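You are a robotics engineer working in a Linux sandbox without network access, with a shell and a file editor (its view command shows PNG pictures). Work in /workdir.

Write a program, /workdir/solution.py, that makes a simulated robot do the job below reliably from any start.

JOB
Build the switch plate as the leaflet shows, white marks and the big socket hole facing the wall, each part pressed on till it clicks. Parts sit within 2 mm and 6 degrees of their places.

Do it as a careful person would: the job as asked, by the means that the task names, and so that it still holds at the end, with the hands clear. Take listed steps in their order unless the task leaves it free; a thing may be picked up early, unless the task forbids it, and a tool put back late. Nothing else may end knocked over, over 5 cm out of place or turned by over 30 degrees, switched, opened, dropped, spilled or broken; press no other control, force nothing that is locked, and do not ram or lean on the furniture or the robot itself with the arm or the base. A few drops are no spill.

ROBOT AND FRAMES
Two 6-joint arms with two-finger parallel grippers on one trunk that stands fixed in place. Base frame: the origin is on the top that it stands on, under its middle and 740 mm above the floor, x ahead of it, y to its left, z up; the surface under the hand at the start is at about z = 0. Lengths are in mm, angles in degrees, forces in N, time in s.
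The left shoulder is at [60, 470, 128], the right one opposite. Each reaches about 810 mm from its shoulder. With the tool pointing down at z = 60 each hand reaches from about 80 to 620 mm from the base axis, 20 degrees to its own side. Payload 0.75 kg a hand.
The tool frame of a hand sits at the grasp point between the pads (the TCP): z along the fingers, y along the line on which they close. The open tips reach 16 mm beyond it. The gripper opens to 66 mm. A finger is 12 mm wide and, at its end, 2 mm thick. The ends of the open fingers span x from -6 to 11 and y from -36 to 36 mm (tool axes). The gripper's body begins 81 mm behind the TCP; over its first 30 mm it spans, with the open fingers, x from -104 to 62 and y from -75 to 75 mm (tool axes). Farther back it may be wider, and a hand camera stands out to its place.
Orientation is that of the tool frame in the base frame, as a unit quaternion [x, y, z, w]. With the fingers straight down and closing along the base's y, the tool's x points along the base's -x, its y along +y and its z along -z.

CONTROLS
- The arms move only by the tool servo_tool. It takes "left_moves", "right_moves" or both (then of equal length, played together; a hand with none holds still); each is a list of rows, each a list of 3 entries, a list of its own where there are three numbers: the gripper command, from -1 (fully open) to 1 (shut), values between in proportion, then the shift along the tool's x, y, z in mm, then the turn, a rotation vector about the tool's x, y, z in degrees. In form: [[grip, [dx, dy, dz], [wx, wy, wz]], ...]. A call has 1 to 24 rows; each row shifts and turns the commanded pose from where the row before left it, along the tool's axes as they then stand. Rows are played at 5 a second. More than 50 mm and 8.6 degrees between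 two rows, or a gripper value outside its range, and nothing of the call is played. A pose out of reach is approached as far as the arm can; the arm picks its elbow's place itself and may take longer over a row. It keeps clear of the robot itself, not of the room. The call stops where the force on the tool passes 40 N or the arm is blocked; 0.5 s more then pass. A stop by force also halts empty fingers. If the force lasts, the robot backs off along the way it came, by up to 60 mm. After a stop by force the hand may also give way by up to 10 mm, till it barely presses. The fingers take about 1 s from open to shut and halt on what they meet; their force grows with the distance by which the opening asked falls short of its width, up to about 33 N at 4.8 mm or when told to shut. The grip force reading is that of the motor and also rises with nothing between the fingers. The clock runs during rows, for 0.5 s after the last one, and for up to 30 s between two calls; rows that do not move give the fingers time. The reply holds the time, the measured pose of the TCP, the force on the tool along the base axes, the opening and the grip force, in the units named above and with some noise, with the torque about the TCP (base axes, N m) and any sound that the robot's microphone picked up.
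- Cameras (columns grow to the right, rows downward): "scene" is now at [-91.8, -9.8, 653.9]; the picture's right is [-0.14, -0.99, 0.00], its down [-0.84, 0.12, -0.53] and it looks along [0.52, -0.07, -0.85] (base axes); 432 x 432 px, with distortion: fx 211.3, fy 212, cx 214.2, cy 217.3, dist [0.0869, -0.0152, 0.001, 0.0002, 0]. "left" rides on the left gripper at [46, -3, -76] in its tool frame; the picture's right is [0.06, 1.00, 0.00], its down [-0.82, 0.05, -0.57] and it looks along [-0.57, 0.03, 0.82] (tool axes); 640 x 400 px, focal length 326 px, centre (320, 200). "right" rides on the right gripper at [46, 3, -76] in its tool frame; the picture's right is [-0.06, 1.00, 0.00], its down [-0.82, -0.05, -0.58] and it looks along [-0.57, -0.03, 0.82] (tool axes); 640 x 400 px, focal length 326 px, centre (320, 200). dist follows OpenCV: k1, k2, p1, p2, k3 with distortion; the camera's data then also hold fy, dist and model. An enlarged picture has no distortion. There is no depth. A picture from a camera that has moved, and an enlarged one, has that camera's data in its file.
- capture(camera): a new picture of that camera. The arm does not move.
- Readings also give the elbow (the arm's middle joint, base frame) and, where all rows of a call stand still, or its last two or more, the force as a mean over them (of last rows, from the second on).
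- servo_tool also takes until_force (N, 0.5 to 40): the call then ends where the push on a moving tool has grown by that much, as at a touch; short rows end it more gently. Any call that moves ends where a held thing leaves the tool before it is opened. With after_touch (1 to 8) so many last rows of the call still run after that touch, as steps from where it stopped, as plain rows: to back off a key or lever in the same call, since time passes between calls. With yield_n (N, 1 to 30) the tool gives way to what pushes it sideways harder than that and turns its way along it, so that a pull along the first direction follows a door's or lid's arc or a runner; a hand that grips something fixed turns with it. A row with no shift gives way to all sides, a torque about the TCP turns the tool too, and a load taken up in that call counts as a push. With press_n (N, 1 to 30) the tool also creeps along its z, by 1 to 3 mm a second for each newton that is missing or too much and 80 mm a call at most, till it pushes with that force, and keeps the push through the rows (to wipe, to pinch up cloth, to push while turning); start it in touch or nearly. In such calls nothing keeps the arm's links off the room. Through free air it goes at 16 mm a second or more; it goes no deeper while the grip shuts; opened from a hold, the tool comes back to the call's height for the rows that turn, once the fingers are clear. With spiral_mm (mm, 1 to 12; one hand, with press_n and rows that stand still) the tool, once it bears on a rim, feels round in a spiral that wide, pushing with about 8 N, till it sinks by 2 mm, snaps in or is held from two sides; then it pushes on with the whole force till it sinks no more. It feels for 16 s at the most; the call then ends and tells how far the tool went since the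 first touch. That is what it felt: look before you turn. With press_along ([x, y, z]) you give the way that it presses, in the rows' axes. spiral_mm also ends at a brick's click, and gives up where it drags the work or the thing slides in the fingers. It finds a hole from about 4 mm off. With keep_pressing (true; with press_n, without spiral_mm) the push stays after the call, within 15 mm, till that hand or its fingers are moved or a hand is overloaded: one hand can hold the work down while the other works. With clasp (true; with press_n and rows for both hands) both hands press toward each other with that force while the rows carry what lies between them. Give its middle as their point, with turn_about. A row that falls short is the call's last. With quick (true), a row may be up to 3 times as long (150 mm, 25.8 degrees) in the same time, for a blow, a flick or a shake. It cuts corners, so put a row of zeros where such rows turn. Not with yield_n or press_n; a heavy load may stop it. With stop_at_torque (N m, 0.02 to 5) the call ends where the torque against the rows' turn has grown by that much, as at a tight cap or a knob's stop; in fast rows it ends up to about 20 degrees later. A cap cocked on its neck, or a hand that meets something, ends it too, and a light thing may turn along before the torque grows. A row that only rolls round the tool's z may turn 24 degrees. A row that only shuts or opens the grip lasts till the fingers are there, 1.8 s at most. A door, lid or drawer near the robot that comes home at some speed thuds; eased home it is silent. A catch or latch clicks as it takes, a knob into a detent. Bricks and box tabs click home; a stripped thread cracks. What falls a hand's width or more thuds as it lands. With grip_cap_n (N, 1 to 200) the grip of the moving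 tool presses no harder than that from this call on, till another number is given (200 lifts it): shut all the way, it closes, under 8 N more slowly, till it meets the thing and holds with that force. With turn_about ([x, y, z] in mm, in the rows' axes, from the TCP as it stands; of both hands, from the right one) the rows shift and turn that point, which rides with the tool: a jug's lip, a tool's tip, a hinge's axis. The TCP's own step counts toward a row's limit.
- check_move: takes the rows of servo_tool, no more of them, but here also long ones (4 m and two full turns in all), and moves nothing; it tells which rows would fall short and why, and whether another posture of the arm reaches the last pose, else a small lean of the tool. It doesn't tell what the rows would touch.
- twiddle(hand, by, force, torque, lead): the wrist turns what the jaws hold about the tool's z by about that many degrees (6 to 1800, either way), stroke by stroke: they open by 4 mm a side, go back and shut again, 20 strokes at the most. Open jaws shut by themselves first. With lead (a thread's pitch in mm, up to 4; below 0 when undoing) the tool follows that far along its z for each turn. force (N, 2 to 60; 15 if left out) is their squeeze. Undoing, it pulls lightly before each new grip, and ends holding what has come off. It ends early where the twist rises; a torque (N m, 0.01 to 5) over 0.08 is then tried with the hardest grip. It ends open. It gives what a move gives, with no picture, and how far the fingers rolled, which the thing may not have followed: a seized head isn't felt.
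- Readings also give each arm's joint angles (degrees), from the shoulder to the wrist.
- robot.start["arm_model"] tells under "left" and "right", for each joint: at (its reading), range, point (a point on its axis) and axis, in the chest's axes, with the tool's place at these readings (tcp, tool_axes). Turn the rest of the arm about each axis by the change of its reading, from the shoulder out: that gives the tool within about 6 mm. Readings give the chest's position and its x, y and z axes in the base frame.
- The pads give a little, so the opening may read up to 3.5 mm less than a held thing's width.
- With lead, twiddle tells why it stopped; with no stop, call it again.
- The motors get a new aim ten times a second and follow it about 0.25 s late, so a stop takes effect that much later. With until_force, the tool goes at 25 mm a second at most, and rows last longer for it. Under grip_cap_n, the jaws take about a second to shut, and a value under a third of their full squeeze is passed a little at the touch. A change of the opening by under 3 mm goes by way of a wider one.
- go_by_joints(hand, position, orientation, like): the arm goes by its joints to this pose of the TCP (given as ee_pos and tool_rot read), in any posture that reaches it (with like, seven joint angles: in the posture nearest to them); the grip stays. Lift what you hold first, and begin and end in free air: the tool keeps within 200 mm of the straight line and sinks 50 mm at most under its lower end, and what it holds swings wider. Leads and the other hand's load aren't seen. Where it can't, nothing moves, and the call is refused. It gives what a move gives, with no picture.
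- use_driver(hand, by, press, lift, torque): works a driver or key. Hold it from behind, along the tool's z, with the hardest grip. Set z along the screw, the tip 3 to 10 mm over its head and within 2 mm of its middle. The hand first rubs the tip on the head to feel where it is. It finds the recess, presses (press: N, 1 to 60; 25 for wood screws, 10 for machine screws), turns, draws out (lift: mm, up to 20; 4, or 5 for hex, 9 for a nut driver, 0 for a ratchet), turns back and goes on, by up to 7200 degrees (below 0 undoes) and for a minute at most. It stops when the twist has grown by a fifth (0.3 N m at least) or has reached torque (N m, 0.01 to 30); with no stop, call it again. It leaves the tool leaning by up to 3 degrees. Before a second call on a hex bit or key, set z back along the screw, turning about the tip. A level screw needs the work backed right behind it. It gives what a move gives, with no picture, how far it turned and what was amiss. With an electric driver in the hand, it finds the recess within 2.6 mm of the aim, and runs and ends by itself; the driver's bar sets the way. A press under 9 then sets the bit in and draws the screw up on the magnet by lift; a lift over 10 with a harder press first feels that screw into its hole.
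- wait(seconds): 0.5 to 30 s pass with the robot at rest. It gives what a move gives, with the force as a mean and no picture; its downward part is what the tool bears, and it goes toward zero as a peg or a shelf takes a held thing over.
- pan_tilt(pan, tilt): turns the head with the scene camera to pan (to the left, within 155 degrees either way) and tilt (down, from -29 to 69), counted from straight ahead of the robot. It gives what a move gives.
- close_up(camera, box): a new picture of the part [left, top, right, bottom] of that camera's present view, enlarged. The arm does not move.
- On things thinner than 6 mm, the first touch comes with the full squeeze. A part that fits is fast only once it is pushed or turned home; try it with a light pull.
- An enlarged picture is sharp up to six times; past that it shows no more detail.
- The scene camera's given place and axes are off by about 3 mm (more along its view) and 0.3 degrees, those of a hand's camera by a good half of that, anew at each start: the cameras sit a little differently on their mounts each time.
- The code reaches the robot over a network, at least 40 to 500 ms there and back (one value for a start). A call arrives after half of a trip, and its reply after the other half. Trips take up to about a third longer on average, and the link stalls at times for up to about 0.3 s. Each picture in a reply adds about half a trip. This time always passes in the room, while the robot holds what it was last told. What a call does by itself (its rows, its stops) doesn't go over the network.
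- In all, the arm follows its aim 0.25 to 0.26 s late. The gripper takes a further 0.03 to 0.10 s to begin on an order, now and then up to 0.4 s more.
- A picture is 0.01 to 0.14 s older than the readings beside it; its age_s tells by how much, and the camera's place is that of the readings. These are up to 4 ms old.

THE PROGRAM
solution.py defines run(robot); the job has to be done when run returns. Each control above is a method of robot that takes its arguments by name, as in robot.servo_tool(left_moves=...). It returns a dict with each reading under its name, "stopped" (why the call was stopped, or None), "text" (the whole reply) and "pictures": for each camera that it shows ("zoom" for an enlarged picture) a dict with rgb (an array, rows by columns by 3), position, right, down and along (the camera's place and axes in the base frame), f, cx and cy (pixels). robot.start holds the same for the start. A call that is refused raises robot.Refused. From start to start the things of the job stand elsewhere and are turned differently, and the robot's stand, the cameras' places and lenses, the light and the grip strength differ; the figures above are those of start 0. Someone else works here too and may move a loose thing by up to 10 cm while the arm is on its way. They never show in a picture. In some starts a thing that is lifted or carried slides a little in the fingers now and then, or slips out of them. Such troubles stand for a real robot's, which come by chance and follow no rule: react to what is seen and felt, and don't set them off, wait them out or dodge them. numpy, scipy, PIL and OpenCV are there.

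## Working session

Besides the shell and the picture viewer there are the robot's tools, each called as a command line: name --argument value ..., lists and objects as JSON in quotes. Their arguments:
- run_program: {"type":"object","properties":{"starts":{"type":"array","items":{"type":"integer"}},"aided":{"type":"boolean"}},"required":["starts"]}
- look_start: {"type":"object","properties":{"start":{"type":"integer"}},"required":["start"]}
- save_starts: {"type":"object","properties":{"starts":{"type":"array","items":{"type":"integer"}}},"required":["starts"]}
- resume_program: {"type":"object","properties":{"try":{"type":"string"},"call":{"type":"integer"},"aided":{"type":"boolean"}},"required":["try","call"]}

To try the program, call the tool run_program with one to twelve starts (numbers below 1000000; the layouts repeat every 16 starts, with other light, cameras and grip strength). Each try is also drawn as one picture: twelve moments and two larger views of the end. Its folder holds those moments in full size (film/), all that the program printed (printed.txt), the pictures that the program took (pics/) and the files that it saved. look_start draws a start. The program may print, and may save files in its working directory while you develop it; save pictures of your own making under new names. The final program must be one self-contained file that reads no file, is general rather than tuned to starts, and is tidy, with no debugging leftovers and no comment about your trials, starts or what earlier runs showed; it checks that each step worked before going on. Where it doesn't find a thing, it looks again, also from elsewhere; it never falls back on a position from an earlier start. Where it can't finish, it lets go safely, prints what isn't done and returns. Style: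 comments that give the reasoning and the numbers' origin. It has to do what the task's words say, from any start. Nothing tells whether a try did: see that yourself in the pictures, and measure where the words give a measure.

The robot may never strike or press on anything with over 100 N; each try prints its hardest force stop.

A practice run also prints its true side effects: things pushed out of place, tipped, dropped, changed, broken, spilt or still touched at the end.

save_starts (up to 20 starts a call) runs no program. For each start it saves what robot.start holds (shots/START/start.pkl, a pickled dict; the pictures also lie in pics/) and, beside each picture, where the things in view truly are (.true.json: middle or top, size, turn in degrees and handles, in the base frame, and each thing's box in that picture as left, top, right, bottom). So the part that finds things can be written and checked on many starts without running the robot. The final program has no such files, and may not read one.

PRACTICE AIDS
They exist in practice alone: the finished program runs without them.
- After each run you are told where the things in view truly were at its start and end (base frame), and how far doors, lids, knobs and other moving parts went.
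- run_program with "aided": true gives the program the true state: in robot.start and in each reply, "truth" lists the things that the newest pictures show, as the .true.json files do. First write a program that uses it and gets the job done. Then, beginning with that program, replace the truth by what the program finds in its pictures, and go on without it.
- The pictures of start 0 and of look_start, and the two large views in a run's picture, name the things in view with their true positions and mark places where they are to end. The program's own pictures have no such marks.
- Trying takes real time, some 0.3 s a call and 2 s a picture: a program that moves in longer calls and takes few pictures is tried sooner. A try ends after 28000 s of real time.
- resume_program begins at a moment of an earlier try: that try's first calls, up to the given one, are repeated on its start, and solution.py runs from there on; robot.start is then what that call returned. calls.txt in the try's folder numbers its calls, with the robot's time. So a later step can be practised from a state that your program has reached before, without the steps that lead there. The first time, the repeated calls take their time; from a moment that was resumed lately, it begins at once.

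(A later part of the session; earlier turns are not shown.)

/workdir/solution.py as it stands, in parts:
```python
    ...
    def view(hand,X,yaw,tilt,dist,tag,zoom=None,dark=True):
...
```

```bash
cd /workdir && ls runs/006_start0 && python3 - <<'E'
import cv2,numpy as np,pickle
L=pickle.load(open('runs/006_start0/log.pkl','rb'))
print([(i,l[0]) for i,l in enumerate(L)])
z=[l[3]['rgb'][::-1,::-1,::-1] for l in L if l[0] in('socketz','knobz','blackz','regz')]
z=[(255*(a/255.)**0.55).astype(np.uint8) for a in z]
if len(z)%2: z.append(z[0]*0)
cv2.imwrite('out/a.png',np.vstack([np.hstack(z[i:i+2]) for i in range(0,len(z),2)]))
E
```

```text
calls.txt
film
film.png
log.pkl
pics
printed.txt
solution.py
[(0, 'socket'), (1, 'socketz'), (2, 'socket'), (3, 'socketz'), (4, 'knob'), (5, 'knobz'), (6, 'black'), (7, 'blackz'), (8, 'black'), (9, 'blackz'), (10, 'black'), (11, 'blackz'), (12, 'scene'), (13, 'scenez'), (14, 'scenez'), (15, 'scenez'), (16, 'scenez'), (17, 'reg'), (18, 'regz'), (19, 'reg'), (20, 'regz'), (21, 'cover'), (22, 'coverz'), (23, 'cover'), (24, 'coverz'), (25, 'frame'), (26, 'framez'), (27, 'frame'), (28, 'framez'), (29, 'frame'), (30, 'framez'), (31, 'frame'), (32, 'framez'), (33, 'frame'), (34, 'framez'), (35, 'frame'), (36, 'framez'), (37, 'frame'), (38, 'framez'), (39, 'frame'), (40, 'framez'), (41, 'frame'), (42, 'framez')]
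```

View /workdir/out/a.png

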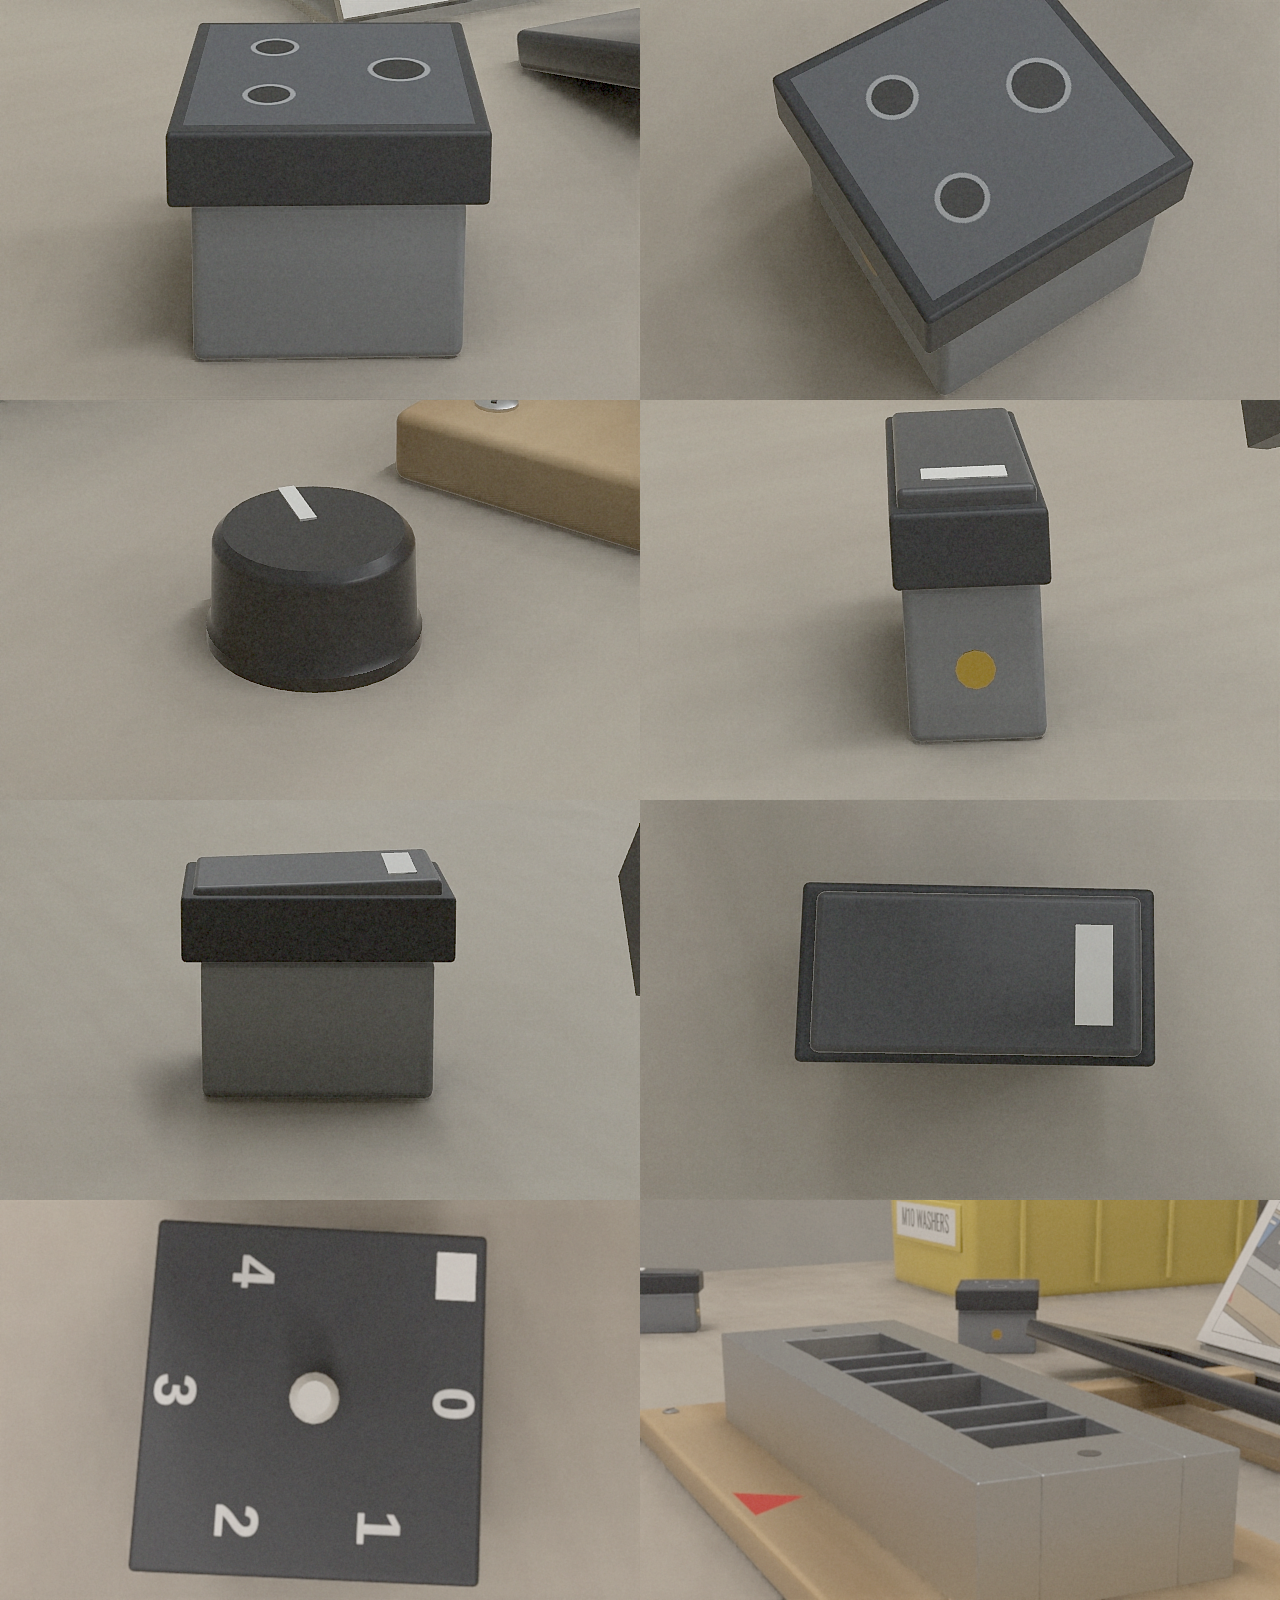

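```bash
cd /workdir && python3 - <<'E'
import cv2,numpy as np,pickle
L=pickle.load(open('runs/006_start0/log.pkl','rb'))
z=[L[i][3]['rgb'][:,:,::-1] for i in (22,24,26,30,32,34)]
z=[(255*(a/255.)**0.6).astype(np.uint8) for a in z]
cv2.imwrite('out/a.png',np.vstack([np.hstack(z[i:i+2]) for i in range(0,len(z),2)]))
E
```

```text
(no output)
```

View /workdir/out/a.png

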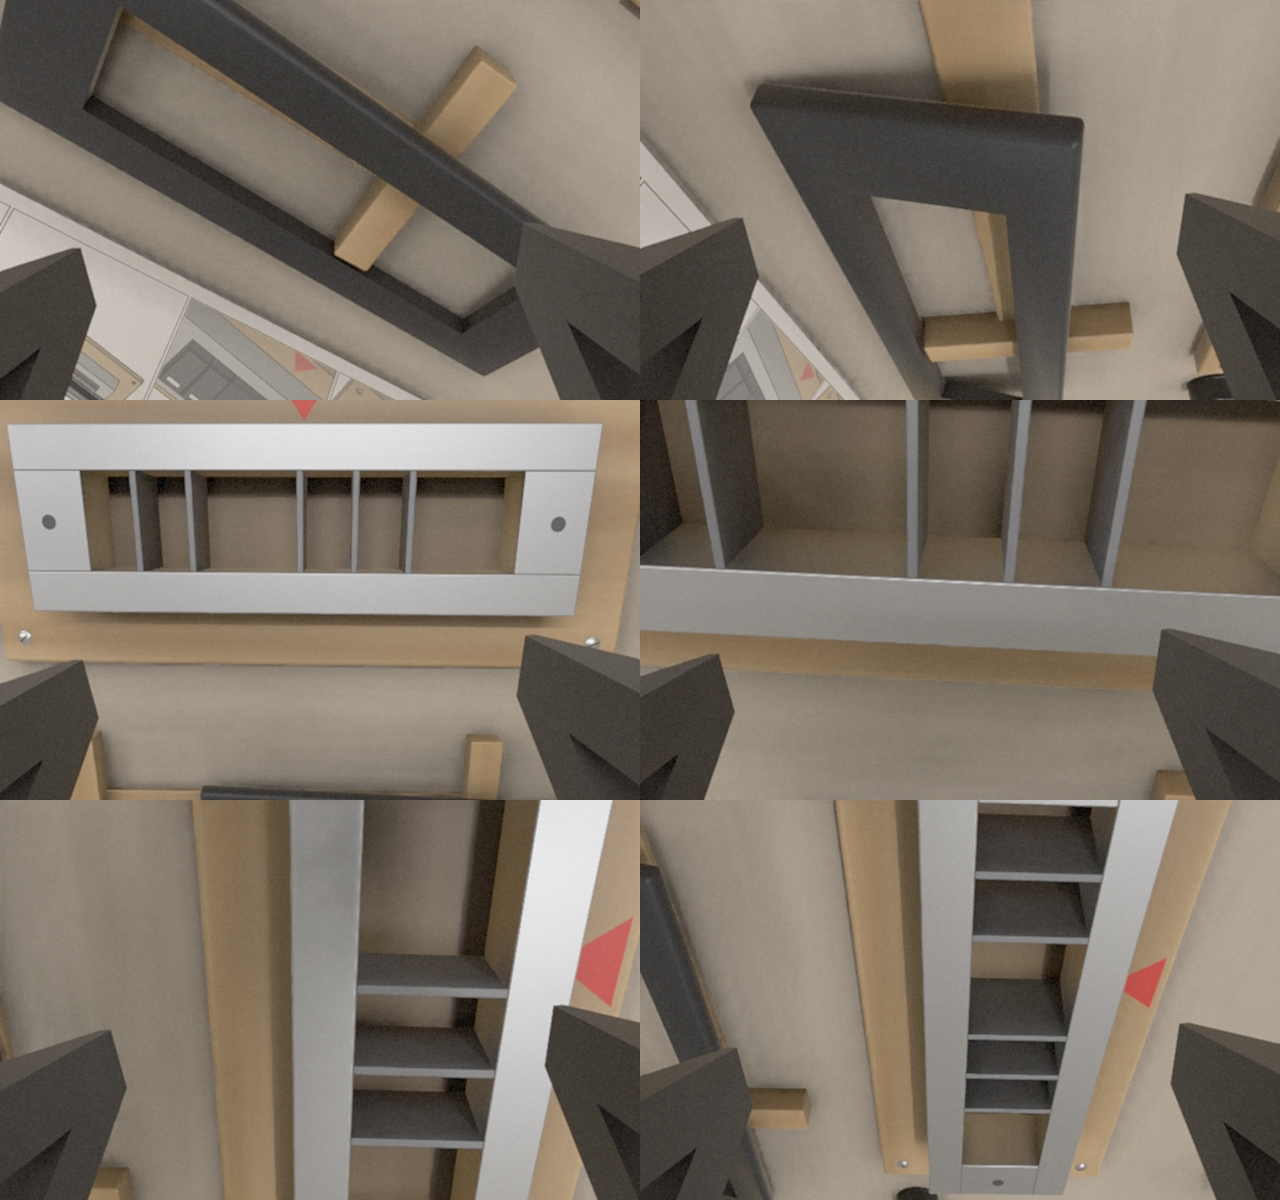

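```bash
cd /workdir && mkdir -p src && cat > src/10_base.py <<'E'
import itertools

import cv2
import numpy as np
from scipy.spatial.transform import Rotation

# Lengths are in mm and angles in degrees. A pose is a 4 x 4 matrix.


# ---------------------------------------------------------------- geometry

def unit(v):
    v = np.asarray(v, float)
    return v / np.maximum(np.linalg.norm(v, axis=-1, keepdims=True), 1e-12)


def pose(shift=(0, 0, 0), turn=(0, 0, 0)):
    """The pose with this origin and this rotation vector."""
    T = np.eye(4)
    T[:3, :3] = cv2.Rodrigues(np.radians(np.asarray(turn, float)))[0]
    T[:3, 3] = shift
    return T


def flat_pose(x, y, z, yaw):
    return pose((x, y, z), (0, 0, yaw))


def inv(T):
    out = np.eye(4)
    out[:3, :3] = T[:3, :3].T
    out[:3, 3] = -T[:3, :3].T @ T[:3, 3]
    return out


def apply(T, points):
    return np.asarray(points, float) @ T[:3, :3].T + T[:3, 3]


def turn_of(T):
    return Rotation.from_matrix(T[:3, :3]).as_rotvec(degrees=True)


def yaw_of(T):
    return np.degrees(np.arctan2(T[1, 0] - T[0, 1], T[0, 0] + T[1, 1]))


def tilt_of(T):
    return np.degrees(np.arccos(np.clip(T[2, 2], -1, 1)))


def gap(A, B):
    """Distance and angle between two poses."""
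    return np.linalg.norm(A[:3, 3] - B[:3, 3]), np.linalg.norm(turn_of(inv(A) @ B))


def raised(T, height):
    return pose((0, 0, height)) @ T


def wrap(angle, period=360.0):
    return (angle + period / 2) % period - period / 2


class View:
    """A picture with its pinhole camera; T is the camera's pose (right, down, along)."""

    def __init__(self, picture):
        self.f, self.centre = picture["f"], np.array([picture["cx"], picture["cy"]]) - 0.5
        self.rgb = np.ascontiguousarray(picture["rgb"][..., :3], dtype=np.uint8)
        if picture.get("dist") is not None:
            K = np.array([[self.f, 0, self.centre[0]], [0, self.f, self.centre[1]], [0, 0, 1]])
            lens = K.copy()
            lens[1, 1] = picture.get("fy", self.f)
            self.rgb = cv2.undistort(self.rgb, lens, np.array(picture["dist"], float), None, K)
        axes = np.column_stack([picture["right"], picture["down"], picture["along"]])
        self.T = np.eye(4)
        self.T[:3, :3] = Rotation.from_matrix(axes).as_matrix()
        self.T[:3, 3] = picture["position"]
        self.size = np.array(self.rgb.shape[1::-1])
        # In the logarithm an edge's strength is a contrast, whatever the lighting.
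        self.log = np.log(self.rgb.astype(np.float32) + 25)

    def pixels(self, in_camera):
        depth = np.maximum(in_camera[..., 2:], 1e-3)
        return self.centre + self.f * in_camera[..., :2] / depth

    def project(self, points):
        return self.pixels(apply(inv(self.T), points))

    def rays(self, pixels):
        xy = (np.asarray(pixels, float) - self.centre) / self.f
        return np.concatenate([xy, np.ones_like(xy[..., :1])], -1) @ self.T[:3, :3].T

    def on_level(self, pixels, z):
        rays = self.rays(pixels)
        return self.T[:3, 3] + rays * (z - self.T[2, 3]) / np.minimum(rays[..., 2:], -1e-3)

    def inside(self, pixels, margin=0):
        return np.all((pixels >= margin) & (pixels <= self.size - 1 - margin), axis=-1)

    def sample(self, image, pixels):
        grid = np.asarray(pixels, np.float32)
        flat = grid.reshape(len(grid), -1, 2)
        out = cv2.remap(image, flat, None, cv2.INTER_LINEAR, borderMode=cv2.BORDER_REPLICATE)
        return out.reshape(grid.shape[:-1] + image.shape[2:])

E
cat > src/20_shape.py <<'E'

# ---------------------------------------------------------------- edge models

class Shape:
    """Points along the edges of a rigid thing, and the convex solids that may hide them.

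    Each point has the edge's direction, the normals of the two faces that meet there, the way
    'out' across the edge, the radius that the edge is rounded by, a sign (+1: brighter outside,
    -1: darker outside, 0: either) and whether it shows only as an outline.
    """

    def __init__(self, step):
        self.step = step
        self.rows = np.zeros((0, 18))
        self.solids = []

    def edge(self, a, b, n1, n2, out, sign=0, radius=0.0, outline=False, count=None):
        a, b = np.asarray(a, float), np.asarray(b, float)
        count = count or max(2, int(np.linalg.norm(b - a) / self.step))
        at = a + (b - a) * ((np.arange(count) + 0.75) / (count + 0.5))[:, None]
        rest = np.concatenate([unit(b - a), n1, n2, unit(out), [radius, sign, outline]])
        self.rows = np.vstack([self.rows, np.hstack([at, np.tile(rest, (count, 1))])])

    def block(self, low, high, T=np.eye(4)):
        """A box that only hides things."""
        normals = np.vstack([np.eye(3), -np.eye(3)]) @ T[:3, :3].T
        reach = np.concatenate([high, -np.asarray(low, float)]) + normals @ T[:3, 3]
        self.solids.append(np.column_stack([normals, reach]))

    def box(self, low, high, radius=0.0, sign=0, T=np.eye(4), only=None):
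        """A box with rounded edges that shows by its outline."""
        self.block(low, high, T)
        ends = np.array([np.add(low, radius), np.subtract(high, radius)], float)
        for k, (si, sj) in itertools.product(range(3), itertools.product((0, 1), repeat=2)):
            i, j = (k + 1) % 3, (k + 2) % 3
            line = ends.copy()
            line[:, i], line[:, j] = ends[si, i], ends[sj, j]
            n1, n2 = T[:3, i] * (2 * si - 1), T[:3, j] * (2 * sj - 1)
            if only is None or only(n1 + n2):
                self.edge(*apply(T, line), n1, n2, n1 + n2, sign, radius, True)

    def polygon(self, corners, sign=0, T=np.eye(4), count=None):
        """A flat figure in the xy plane of T, seen from +z; corners run anticlockwise."""
        corners = apply(T, np.column_stack([corners, np.zeros(len(corners))]))
        for a, b in zip(corners, np.roll(corners, -1, axis=0)):
            self.edge(a, b, T[:3, 2], T[:3, 2], np.cross(b - a, T[:3, 2]), sign, count=count)

    def rectangle(self, x0, x1, y0, y1, sign=0, T=np.eye(4), count=None):
        self.polygon([(x0, y0), (x1, y0), (x1, y1), (x0, y1)], sign, T, count)

    def circle(self, x, y, radius, sign=0, T=np.eye(4), sides=12):
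        angle = np.arange(sides) * 2 * np.pi / sides
        outer = radius / np.cos(np.pi / sides)
        self.polygon(np.column_stack([x + outer * np.cos(angle), y + outer * np.sin(angle)]),
                     sign, T, 1)

    def turned(self, profile, sign=0, sides=48):
        """A convex solid of revolution about z; profile lists (radius, z) from the foot up."""
        angle = np.arange(sides) * 2 * np.pi / sides
        radial = np.column_stack([np.cos(angle), np.sin(angle), np.zeros(sides)])
        up = np.array([0.0, 0.0, 1.0])
        bands = list(zip(profile, profile[1:]))
        faces = [unit(radial * (z1 - z0) + up * (r0 - r1)) for (r0, z0), (r1, z1) in bands]
        rings = [np.tile(-up, (sides, 1))] + faces + [np.tile(up, (sides, 1))]
        planes = [[0, 0, -1, -profile[0][1]], [0, 0, 1, profile[-1][1]]]
        for s in range(sides):
            along = 0.1 * np.cross(up, radial[s])
            for (r, z), below, above in zip(profile, rings, rings[1:]):
                at = radial[s] * r + up * z
                self.edge(at - along, at + along, below[s], above[s], below[s] + above[s],
                          sign, outline=True, count=1)
            between = unit(radial[s] + radial[s - 1])
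            for ((r0, z0), (r1, z1)), face in zip(bands, faces):
                planes.append([*face[s], face[s] @ (radial[s] * r0 + up * z0)])
                if z1 - z0 > 4:
                    self.edge(between * r0 + up * z0, between * r1 + up * z1, face[s],
                              face[s - 1], between, sign, outline=True)
        self.solids.append(np.array(planes, float))

    def solids_at(self, T, margin=0.0):
        out = []
        for planes in self.solids:
            normals = planes[:, :3] @ T[:3, :3].T
            out.append(np.column_stack([normals, planes[:, 3] + normals @ T[:3, 3] + margin]))
        return out


def hidden(eye, points, solids):
    """Which points lie behind one of the convex solids (rows: normal, offset), seen from eye."""
    out = np.zeros(len(points), bool)
    for planes in solids:
        rate = (points - eye) @ planes[:, :3].T
        rate = np.where(np.abs(rate) < 1e-9, 1e-9, rate)
        reach = (planes[:, 3] - planes[:, :3] @ eye) / rate
        enter = np.where(rate < 0, reach, 0).max(axis=1)
        leave = np.where(rate > 0, reach, 1).min(axis=1)
        out |= enter < np.minimum(leave, 1)
    return out


class Edges:
    """The edge points of a shape at pose T that a view shows."""

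    def __init__(self, view, shape, T, blockers=()):
        rows = shape.rows
        eye = apply(inv(T), view.T[:3, 3])
        sight = unit(eye - rows[:, :3])
        faces = [np.sum(sight * rows[:, k:k + 3], axis=1) for k in (6, 9)]
        shown = np.where(rows[:, 17] > 0, faces[0] * faces[1] < 0, np.maximum(*faces) > 0.15)
        rows, sight = rows[shown], sight[shown]
        across = unit(np.cross(rows[:, 3:6], sight))
        across *= np.sign(np.sum(across * rows[:, 12:15], axis=1))[:, None]
        points = rows[:, :3] + across * rows[:, 15:16]
        world = apply(T, points)
        keep = view.inside(view.project(world), 3) & (apply(inv(view.T), world)[:, 2] > 20)
        keep[keep] = ~hidden(eye, points[keep] + across[keep] * (0.45 * rows[keep, 15:16]),
                             shape.solids_at(np.eye(4), -0.08))
        keep[keep] = ~hidden(view.T[:3, 3], world[keep], blockers)
        self.view, self.points, self.sign = view, points[keep], rows[keep, 16]
        self.pixels = view.project(world[keep])
        self.scale = view.f / apply(inv(view.T), world[keep])[:, 2]  # pixels per mm
        self.tangent = unit(view.project(apply(T, self.points + 0.1 * rows[keep, 3:6])) - self.pixels)
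        outward = view.project(apply(T, self.points + 0.1 * across[keep])) - self.pixels
        self.normal = self.tangent[:, ::-1] * [1, -1]
        self.normal *= np.sign(np.sum(self.normal * outward, axis=1))[:, None]

    def search(self, reach):
        """Finds for each point the three strongest steps in brightness within reach mm."""
        span = np.maximum(reach * self.scale, 3.0)
        half = int(np.clip(np.ceil(np.median(span) / 0.7), 5, 30))
        offsets = np.arange(-half - 2, half + 3) * (span / half)[:, None]
        sideways = np.linspace(-1, 1, 5) * np.clip(0.8 * self.scale, 1.5, 6)[:, None]
        grid = (self.pixels[:, None, None] + offsets[:, :, None, None] * self.normal[:, None, None]
                + sideways[:, None, :, None] * self.tangent[:, None, None])
        profile = self.view.sample(self.view.log, grid).mean(axis=2)
        slope = profile[:, 2:] - profile[:, :-2]
        slope = cv2.GaussianBlur(slope, (5, 1), 0.8)
        strength = np.sqrt(np.mean(slope ** 2, axis=2))
        strength[slope.mean(axis=2) * self.sign[:, None] < 0] = 0
        left, mid, right = strength[:, :-2], strength[:, 1:-1], strength[:, 2:]
        peaks = np.where((mid > left) & (mid >= right) & (mid > 0.035), mid, 0)
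        fine = 0.5 * (left - right) / np.minimum(left - 2 * mid + right, -1e-6)
        where = offsets[:, 2:-2] + np.clip(fine, -0.5, 0.5) * (span / half)[:, None]
        best = np.argsort(-peaks, axis=1)[:, :3]
        self.found = np.take_along_axis(where, best, 1)
        self.strength = np.take_along_axis(peaks, best, 1)

    def misfit(self, T, tolerance):
        """Each point's distance in mm to its likeliest step, and the weight it deserves."""
        moved = np.sum((self.view.project(apply(T, self.points)) - self.pixels) * self.normal, 1)
        off = (self.found - moved[:, None]) / self.scale[:, None]
        width = np.maximum(tolerance, 0.6 / self.scale)[:, None]
        weight = np.minimum(self.strength / 0.12, 1) / (1 + (off / width) ** 2) ** 2
        weight *= np.sqrt(self.strength / np.maximum(self.strength[:, :1], 1e-6))
        pick = np.arange(len(off)), weight.argmax(axis=1)
        return off[pick], weight[pick]

    def jacobian(self, T):
        """How the points move across their edges (mm) with a shift and turn in T's own axes."""
        M = inv(self.view.T) @ T
        at = apply(M, self.points)
        push = np.column_stack([self.normal, -np.sum(self.normal * at[:, :2], 1) / at[:, 2]])
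        push = push @ M[:3, :3]
        return np.hstack([push, np.radians(np.cross(self.points, push))])


class Fit:
    """The pose at which a shape's edges lie on the edges in one or more views.

    spread says how far the guess may be off along and about its own axes; reaches are the
    search distances of the rounds. share is the part of the visible edge points that matched.
    """

    def __init__(self, views, shape, guess, spread, reaches, blockers=(), start=None):
        T = guess if start is None else start
        stiff = np.diag(1.0 / np.square(spread))
        self.T, self.share, self.count, self.info = T, 0.0, 0, stiff
        for reach in reaches:
            sets = [e for e in (Edges(v, shape, T, blockers) for v in views) if len(e.points) > 3]
            if not sets:
                return
            for edges in sets:
                edges.search(reach)
            for tolerance in reach * np.array([0.8, 0.5, 0.35, 0.25, 0.2]):
                off, weight = map(np.concatenate, zip(*(e.misfit(T, tolerance) for e in sets)))
                J = np.vstack([e.jacobian(T) for e in sets])
                # Neighbouring points share their errors, so each counts for less than its pixel.
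                noise = np.concatenate([0.15 + 0.6 / e.scale for e in sets]) + 0.5 * tolerance
                JW = J.T * (weight / noise ** 2)
                drift = inv(guess) @ T
                self.info = JW @ J + stiff
                step = np.linalg.solve(
                    self.info, JW @ off - stiff @ np.concatenate([drift[:3, 3], turn_of(drift)]))
                T = T @ pose(step[:3], step[3:])
        off, weight = map(np.concatenate, zip(*(e.misfit(T, 0.3) for e in sets)))
        near = np.concatenate([np.maximum(0.35, 1.0 / e.scale) for e in sets])
        matched = (np.abs(off) < near) & (weight > 0)
        self.T, self.share, self.count = T, matched.mean(), int(matched.sum())

E
cat > tools/dev.py <<'E'
import glob,pickle,json,sys
for _f in sorted(glob.glob('/workdir/src/[0-9]*.py')): exec(compile(open(_f).read(),_f,'exec'))
np.set_printoptions(precision=2,suppress=True,linewidth=170)
def draw(view,items,scale=1,gamma=0.6,blockers=()):
    im=(255*(view.rgb[...,::-1]/255.)**gamma).astype(np.uint8)
    im=cv2.resize(im,None,fx=scale,fy=scale,interpolation=cv2.INTER_CUBIC)
    for it in items:
        sh,T=it[:2]
        e=Edges(view,sh,T,it[2] if len(it)>2 else blockers)
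        if len(e.points)<2: continue
        e.search(1.0); off,w=e.misfit(T,0.3); ok=(abs(off)<np.maximum(.35,1/e.scale))&(w>0)
        for p,o in zip(e.pixels,ok):
            cv2.circle(im,tuple(int(round(x*16)) for x in (p+.5)*scale-.5),16,(0,255,0) if o else (0,0,255),-1,cv2.LINE_AA,4)
    return im
def sheet(ims,cols=2,name='out/a.png'):
    h=max(i.shape[0] for i in ims);w=max(i.shape[1] for i in ims)
    ims=[cv2.copyMakeBorder(i,0,h-i.shape[0],0,w-i.shape[1],0) for i in ims]
    while len(ims)%cols: ims.append(ims[0]*0)
    cv2.imwrite('/workdir/'+name,np.vstack([np.hstack(ims[i:i+cols]) for i in range(0,len(ims),cols)]))
def show(T): return np.concatenate([T[:3,3],turn_of(T)]).round(2)
def pnp(view,obj,px):
    K=np.array([[view.f,0,view.centre[0]],[0,view.f,view.centre[1]],[0,0,1]])
    ok,r,t=cv2.solvePnP(np.array(obj,float),np.array(px,float),K,None,flags=cv2.SOLVEPNP_SQPNP)
    return view.T@pose(t.ravel(),np.degrees(r.ravel()))
def bundle(make,params,free,groups,reaches=(1.5,1,0.7,0.5),blk=lambda v:()):
    """groups: list of [views,T]; refine params"""
    for reach in reaches:
      for g in groups: g[1]=Fit(g[0],make(**params),g[1],[50]*3+[20]*3,[reach,reach],blk(g[0][0])).T
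      for rep in range(2):
        sh=make(**params); n=len(free); Js=[];rs=[]
        alt=[make(**{**params,k:params[k]+1e-4}) for k in free]
        for gi,(views,T) in enumerate(groups):
            for v in views:
                e=Edges(v,sh,T,blk(v))
                if len(e.points)<4: continue
                e.search(reach); off,w=e.misfit(T,reach*.5); J=np.zeros((len(off),n+6*len(groups)))
                J[:,n+6*gi:n+6*gi+6]=e.jacobian(T)
                for k,a in enumerate(alt):
                    e2=Edges(v,a,T,blk(v))
                    if len(e2.points)==len(e.points): J[:,k]=np.sum((e2.pixels-e.pixels)*e.normal,1)/e.scale/1e-4
                sw=np.sqrt(w)/(0.05+0.3/e.scale); Js.append(J*sw[:,None]); rs.append(off*sw)
        J=np.vstack(Js);r=np.concatenate(rs); H=J.T@J+np.eye(J.shape[1])*1e-2; d=np.linalg.solve(H,J.T@r)
        for k,x in zip(free,d): params[k]+=x
        for gi,g in enumerate(groups): g[1]=g[1]@pose(d[n+6*gi:n+6*gi+3],d[n+6*gi+3:n+6*gi+6])
    sd=np.sqrt(np.diag(np.linalg.inv(H)))
    print(' '.join(f'{k}={params[k]:.2f}({s:.2f})' for k,s in zip(free,sd)),'rms',r.std().round(2))
    return params
E
cat > tools/geo_frame.py <<'E'
exec(open('/workdir/tools/dev.py').read())
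L=pickle.load(open('runs/006_start0/log.pkl','rb'))
def make(a,b,wa,wb,d,pitch,H,ba,bb,bb2,dot,dr,t0,t1,tw,dz):
    s=Shape(4.013)
    s.rectangle(-a,a,-b,b); s.rectangle(-wa,wa,-wb,wb,1)
    for k in (-2,-1,0,2,3):
        for sg in (-1,1): s.edge((k*pitch+sg*d,-wb+1,dz),(k*pitch+sg*d,wb-1,dz),(0,0,1),(0,0,1),(sg,0,0),-1)
    s.block((-a,-b,-H),(a,b,-1))
    s.rectangle(-ba,ba,-bb,bb2,0,pose((0,0,-H)))
    s.circle(dot,0,dr,1);s.circle(-dot,0,dr,1)
    s.polygon([(-tw,-t0),(tw,-t0),(0,-t1)],0,pose((0,0,-H)),6)
    return s
P=dict(a=116,b=38.5,wa=88.8,wb=20,d=1.2,pitch=22.5,H=30,ba=148,bb=68,bb2=68,dot=104,dr=3,t0=64,t1=46,tw=10,dz=0.)
v=View(L[26][3])
T=pnp(v,[(116,-38.5,0),(-116,-38.5,0),(-116,38.5,0),(116,38.5,0)],[(8,24),(602,24),(574,215),(35,210)])
print(show(T))
def rect(v,T,z):
    g=np.stack(np.meshgrid(np.arange(-160,160,.4),np.arange(90,-90,-.4)),-1); g=np.concatenate([g,np.full(g.shape[:2]+(1,),z)],-1)
    return v.sample(v.rgb,v.project(apply(T,g)))[...,::-1]
vs=View(L[13][3])
for z in (36,40,44): print(z,vs.on_level([[216,216]],z))
sheet([draw(v,[(make(**P),T)]),draw(vs,[(make(**P),flat_pose(365,-140,40,-90))],1.5)])
E
python3 tools/geo_frame.py
```

```text
[ 332.96 -145.88   47.2     0.95   -0.88  -93.66]
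36 [[ 371.21 -126.95   36.  ]]
40 [[ 368.28 -126.22   40.  ]]
44 [[ 365.36 -125.5    44.  ]]
```

View /workdir/out/a.png

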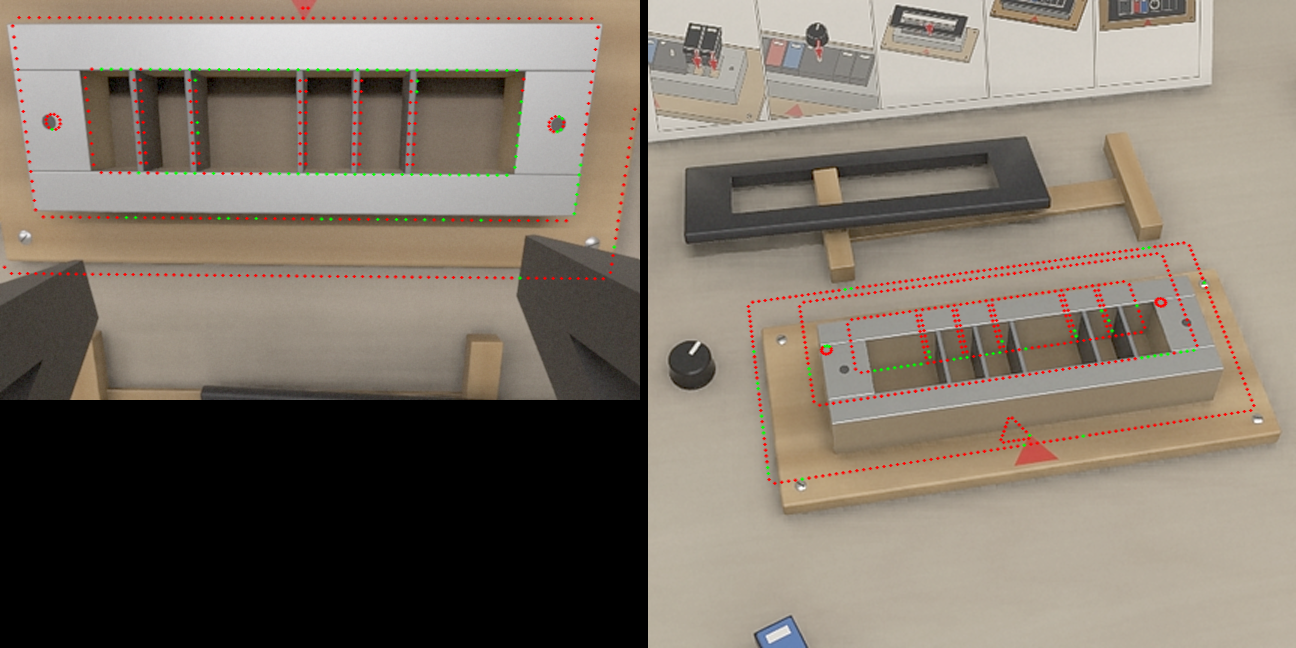

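```bash
cd /workdir && cat >> tools/dev.py <<'E'
def tool_of(r,hand):
    T=np.eye(4);T[:3,:3]=Rotation.from_quat(r[hand+'_tool_rot']).as_matrix();T[:3,3]=r[hand+'_ee_pos'];return T
E
python3 - <<'E'
exec(open('/workdir/tools/dev.py').read())
L=pickle.load(open('runs/006_start0/log.pkl','rb'))
for h in ('left','right'):
    M=[show(inv(tool_of(l[2],h))@View(l[3]).T) for l in L if l[1]==h]
    print(h,np.mean(M,0),np.std(M,0))
for s in range(16):
    d=pickle.load(open(f'shots/{s}/start.pkl','rb'))
    print(s,[show(inv(tool_of(d,h))@View(d['pictures'][h]).T) for h in ('left','right')],d['arm_model']['right']['point'][1],d['arm_model']['left']['point'][1])
l=L[10];v=View(l[3]);v.T=inv(tool_of(l[2],'left'))@v.T
im=(255*(v.rgb[...,::-1]/255.)**.5).astype(np.uint8); im=cv2.resize(im,None,fx=2,fy=2)
for y in (-33,33):
  for z in (16,6,-4,-14,-24,-34):
    for x in range(-30,21,10):
        p=v.project([[x,y,z]])[0]*2+.5; cv2.circle(im,tuple(p.astype(int)),2,(0,0,255) if x==0 else (0,255,0),-1)
cv2.imwrite('out/a.png',im)
E
```

```text
left [ 46.82  -2.58 -76.24 -28.09 -26.37  83.62] [0.16 0.39 0.19 0.03 0.04 0.05]
right [ 46.65   3.09 -76.59 -26.9  -28.52  90.17] [0.52 0.44 0.21 0.06 0.06 0.04]
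0 [array([ 46.71,  -1.99, -76.25, -28.1 , -26.33,  83.63]), array([ 47.01,   2.63, -76.56, -26.83, -28.48,  90.16])] [60.0, -470.0, 0.0] [60.0, 470.0, 0.0]
1 [array([ 46.21,  -2.14, -75.85, -28.13, -26.53,  83.55]), array([ 47.51,   3.12, -76.67, -26.96, -28.6 ,  90.11])] [60.0, -470.0, 0.0] [60.0, 470.0, 0.0]
2 [array([ 46.11,  -2.34, -76.06, -28.14, -26.41,  83.52]), array([ 46.85,   3.38, -76.55, -26.85, -28.53,  90.17])] [60.0, -470.0, 0.0] [60.0, 470.0, 0.0]
3 [array([ 46.66,  -2.14, -76.15, -28.1 , -26.36,  83.68]), array([ 47.45,   2.28, -76.44, -26.94, -28.5 ,  90.28])] [60.0, -470.0, 0.0] [60.0, 470.0, 0.0]
4 [array([ 46.2 ,  -2.88, -75.96, -28.35, -26.34,  83.6 ]), array([ 46.86,   3.19, -76.45, -26.99, -28.51,  90.2 ])] [60.0, -470.0, 0.0] [60.0, 470.0, 0.0]
5 [array([ 45.71,  -2.34, -76.06, -28.18, -26.48,  83.54]), array([ 46.61,   3.67, -76.78, -26.86, -28.38,  90.16])] [60.0, -470.0, 0.0] [60.0, 470.0, 0.0]
6 [array([ 46.16,  -1.98, -76.25, -28.01, -26.48,  83.67]), array([ 47.11,   2.83, -76.56, -26.87, -28.62,  90.3 ])] [60.0, -470.0, 0.0] [60.0, 470.0, 0.0]
7 [array([ 47.06,  -3.39, -75.95, -28.08, -26.32,  83.72]), array([ 46.21,   1.91, -76.95, -26.81, -28.56,  90.24])] [60.0, -470.0, 0.0] [60.0, 470.0, 0.0]
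8 [array([ 46.75,  -3.03, -76.35, -28.01, -26.37,  83.57]), array([ 46.11,   2.53, -76.36, -26.87, -28.51,  90.21])] [60.0, -470.0, 0.0] [60.0, 470.0, 0.0]
9 [array([ 46.81,  -3.04, -76.35, -28.05, -26.41,  83.67]), array([ 45.51,   2.48, -76.67, -26.9 , -28.4 ,  90.19])] [60.0, -470.0, 0.0] [60.0, 470.0, 0.0]
10 [array([ 46.71,  -1.95, -76.13, -28.04, -26.41,  83.66]), array([ 47.31,   2.73, -76.83, -26.8 , -28.43,  90.24])] [60.0, -470.0, 0.0] [60.0, 470.0, 0.0]
11 [array([ 46.7 ,  -3.58, -76.06, -28.14, -26.4 ,  83.63]), array([ 45.56,   2.62, -76.86, -26.76, -28.53,  90.24])] [60.0, -470.0, 0.0] [60.0, 470.0, 0.0]
12 [array([ 47.25,  -2.89, -75.93, -28.11, -26.54,  83.61]), array([ 46.96,   2.09, -76.33, -26.88, -28.55,  90.2 ])] [60.0, -470.0, 0.0] [60.0, 470.0, 0.0]
13 [array([ 45.56,  -2.79, -75.77, -28.12, -26.36,  83.65]), array([ 46.31,   3.48, -76.68, -26.91, -28.41,  90.2 ])] [60.0, -470.0, 0.0] [60.0, 470.0, 0.0]
14 [array([ 45.8 ,  -2.38, -75.96, -28.14, -26.43,  83.46]), array([ 47.21,   3.58, -76.67, -26.79, -28.48,  90.09])] [60.0, -470.0, 0.0] [60.0, 470.0, 0.0]
15 [array([ 46.61,  -3.19, -76.06, -28.08, -26.35,  83.71]), array([ 45.91,   2.57, -76.67, -26.89, -28.62,  90.29])] [60.0, -470.0, 0.0] [60.0, 470.0, 0.0]
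```

View /workdir/out/a.png

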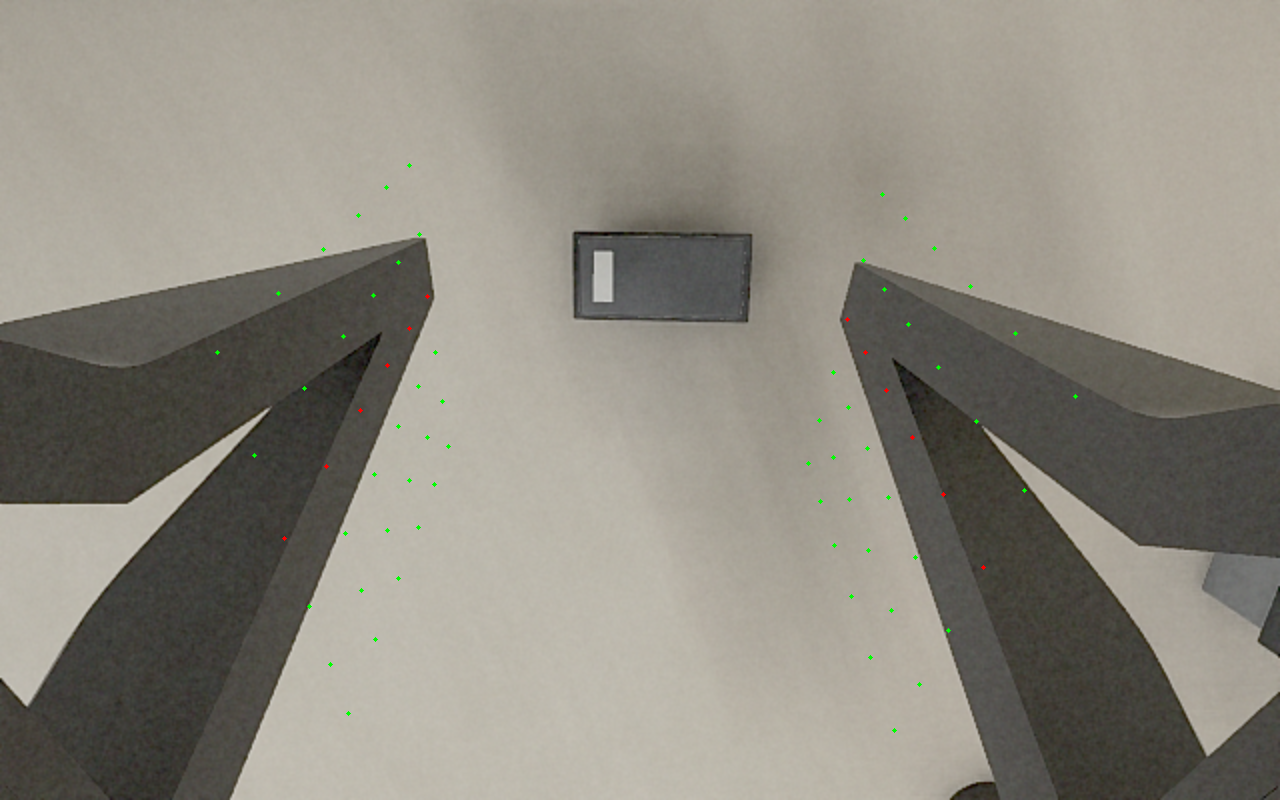

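```bash
cd /workdir && cat >> tools/dev.py <<'E'
def fing0(w):
    s=Shape(3)
    for sg in (-1,1):
        P=np.array([[0,0,1,16],[0,0,-1,70],[0,-sg,0,-w/2],[1,0,.22,9.5+.22*16],[-1,0,.2,.5+.2*16],[0,sg,.35,w/2+1.5+.35*16]],float)
        s.solids.append(P/np.linalg.norm(P[:,:3],axis=1)[:,None])
    return s
E
python3 - <<'E'
s=open('tools/geo_frame.py').read()
s=s[:s.index('def rect')]
s+='''
P.update(b=36.5,wa=89.3,bb2=63,bb=63,dot=105,ba=146)
def multi(views,T0,rng=(-20,-10,0,10,20),blk=()):
    sh=make(**P)
    fs=[Fit(views[:1],sh,pose((dx,dy,0))@T0,[15]*3+[3]*3,[8,5,3,2],blk) for dx in rng for dy in rng]
    f=max(fs,key=lambda f:f.share); f=Fit(views,sh,f.T,[15]*3+[3]*3,[3,2,1],blk); print(show(f.T),f.share); return f.T
G=[]
for i in range(25,43,2):
    vs=[View(L[i][3]),View(L[i+1][3])]
    for v in vs: v.blk=fing0(66).solids_at(tool_of(L[i][2],'right'),2)
    G.append([vs,multi(vs,flat_pose(342,-152,45,-93),blk=vs[0].blk)])
vs=[View(L[i][3]) for i in (13,14,15)]
for v in vs: v.blk=()
G.append([vs,multi(vs,flat_pose(338,-152,40,-93),(-8,0,8))])
bundle(make,P,[k for k in P if k!='pitch'],G,reaches=(3,2,1.5,1,.7,.5),blk=lambda v:v.blk)
for g in G: print(show(g[1]))
pickle.dump([g[1] for g in G],open('out/frameT.pkl','wb'))
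sheet([draw(G[k][0][1],[(make(**P),G[k][1])],blockers=G[k][0][0].blk) for k in (0,2,6,9)])
'''
open('tools/geo_frame.py','w').write(s)
E
time python3 tools/geo_frame.py
```

```text
[ 332.96 -145.88   47.2     0.95   -0.88  -93.66]
[ 333.26 -146.96   48.85   -0.16    1.34  -93.66] 0.7115812917594655
[ 330.48 -153.36   42.82   -1.76    5.53  -94.93] 0.7610294117647058
[ 334.61 -149.01   48.33   -0.03    3.51  -95.27] 0.8816326530612245
[ 335.87 -144.38   47.69    1.89    1.72  -95.36] 0.7803163444639719
[ 344.09 -139.28   56.75    1.5     3.24  -94.98] 0.7329059829059829
[ 334.93 -145.84   46.76   -0.14    4.92  -94.6 ] 0.7480417754569191
[ 328.7  -141.15   48.6     3.27   -0.22  -94.61] 0.8706786171574904
[ 333.22 -139.49   51.22    3.02    0.57  -94.66] 0.7245145631067961
[ 329.89 -146.72   47.4     0.06    0.98  -94.65] 0.7792397660818714
[ 335.33 -146.16   57.25   -1.02    4.09  -89.05] 0.686861810755616
a=115.89(0.03) b=36.04(0.01) wa=88.83(0.02) wb=19.39(0.01) d=1.25(0.01) H=35.34(0.05) ba=149.84(0.05) bb=62.12(0.04) bb2=64.43(0.04) dot=104.27(0.04) dr=2.69(0.02) t0=62.12(0.04) t1=41.84(0.17) tw=12.68(0.09) dz=0.06(0.04) rms 0.5
[ 333.11 -146.99   50.27   -0.32    2.19  -93.68]
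[ 330.41 -153.34   43.18   -0.26    4.13  -94.91]
[ 335.1  -149.04   48.31    0.22    3.05  -95.35]
[ 336.33 -145.12   49.48    0.28    2.95  -95.27]
[ 344.37 -140.76   58.33    0.27    4.24  -94.89]
[ 334.54 -146.15   47.76    0.5     3.89  -94.72]
[ 328.78 -141.15   48.15    0.81    2.84  -94.58]
[ 333.02 -139.41   50.7     0.13    3.42  -94.52]
[ 330.25 -146.43   49.52   -0.31    2.58  -94.57]
[ 342.67 -148.29   46.83   -0.56    0.78  -90.41]
real	0m10.185s
user	0m11.368s
sys	0m0.147s
```

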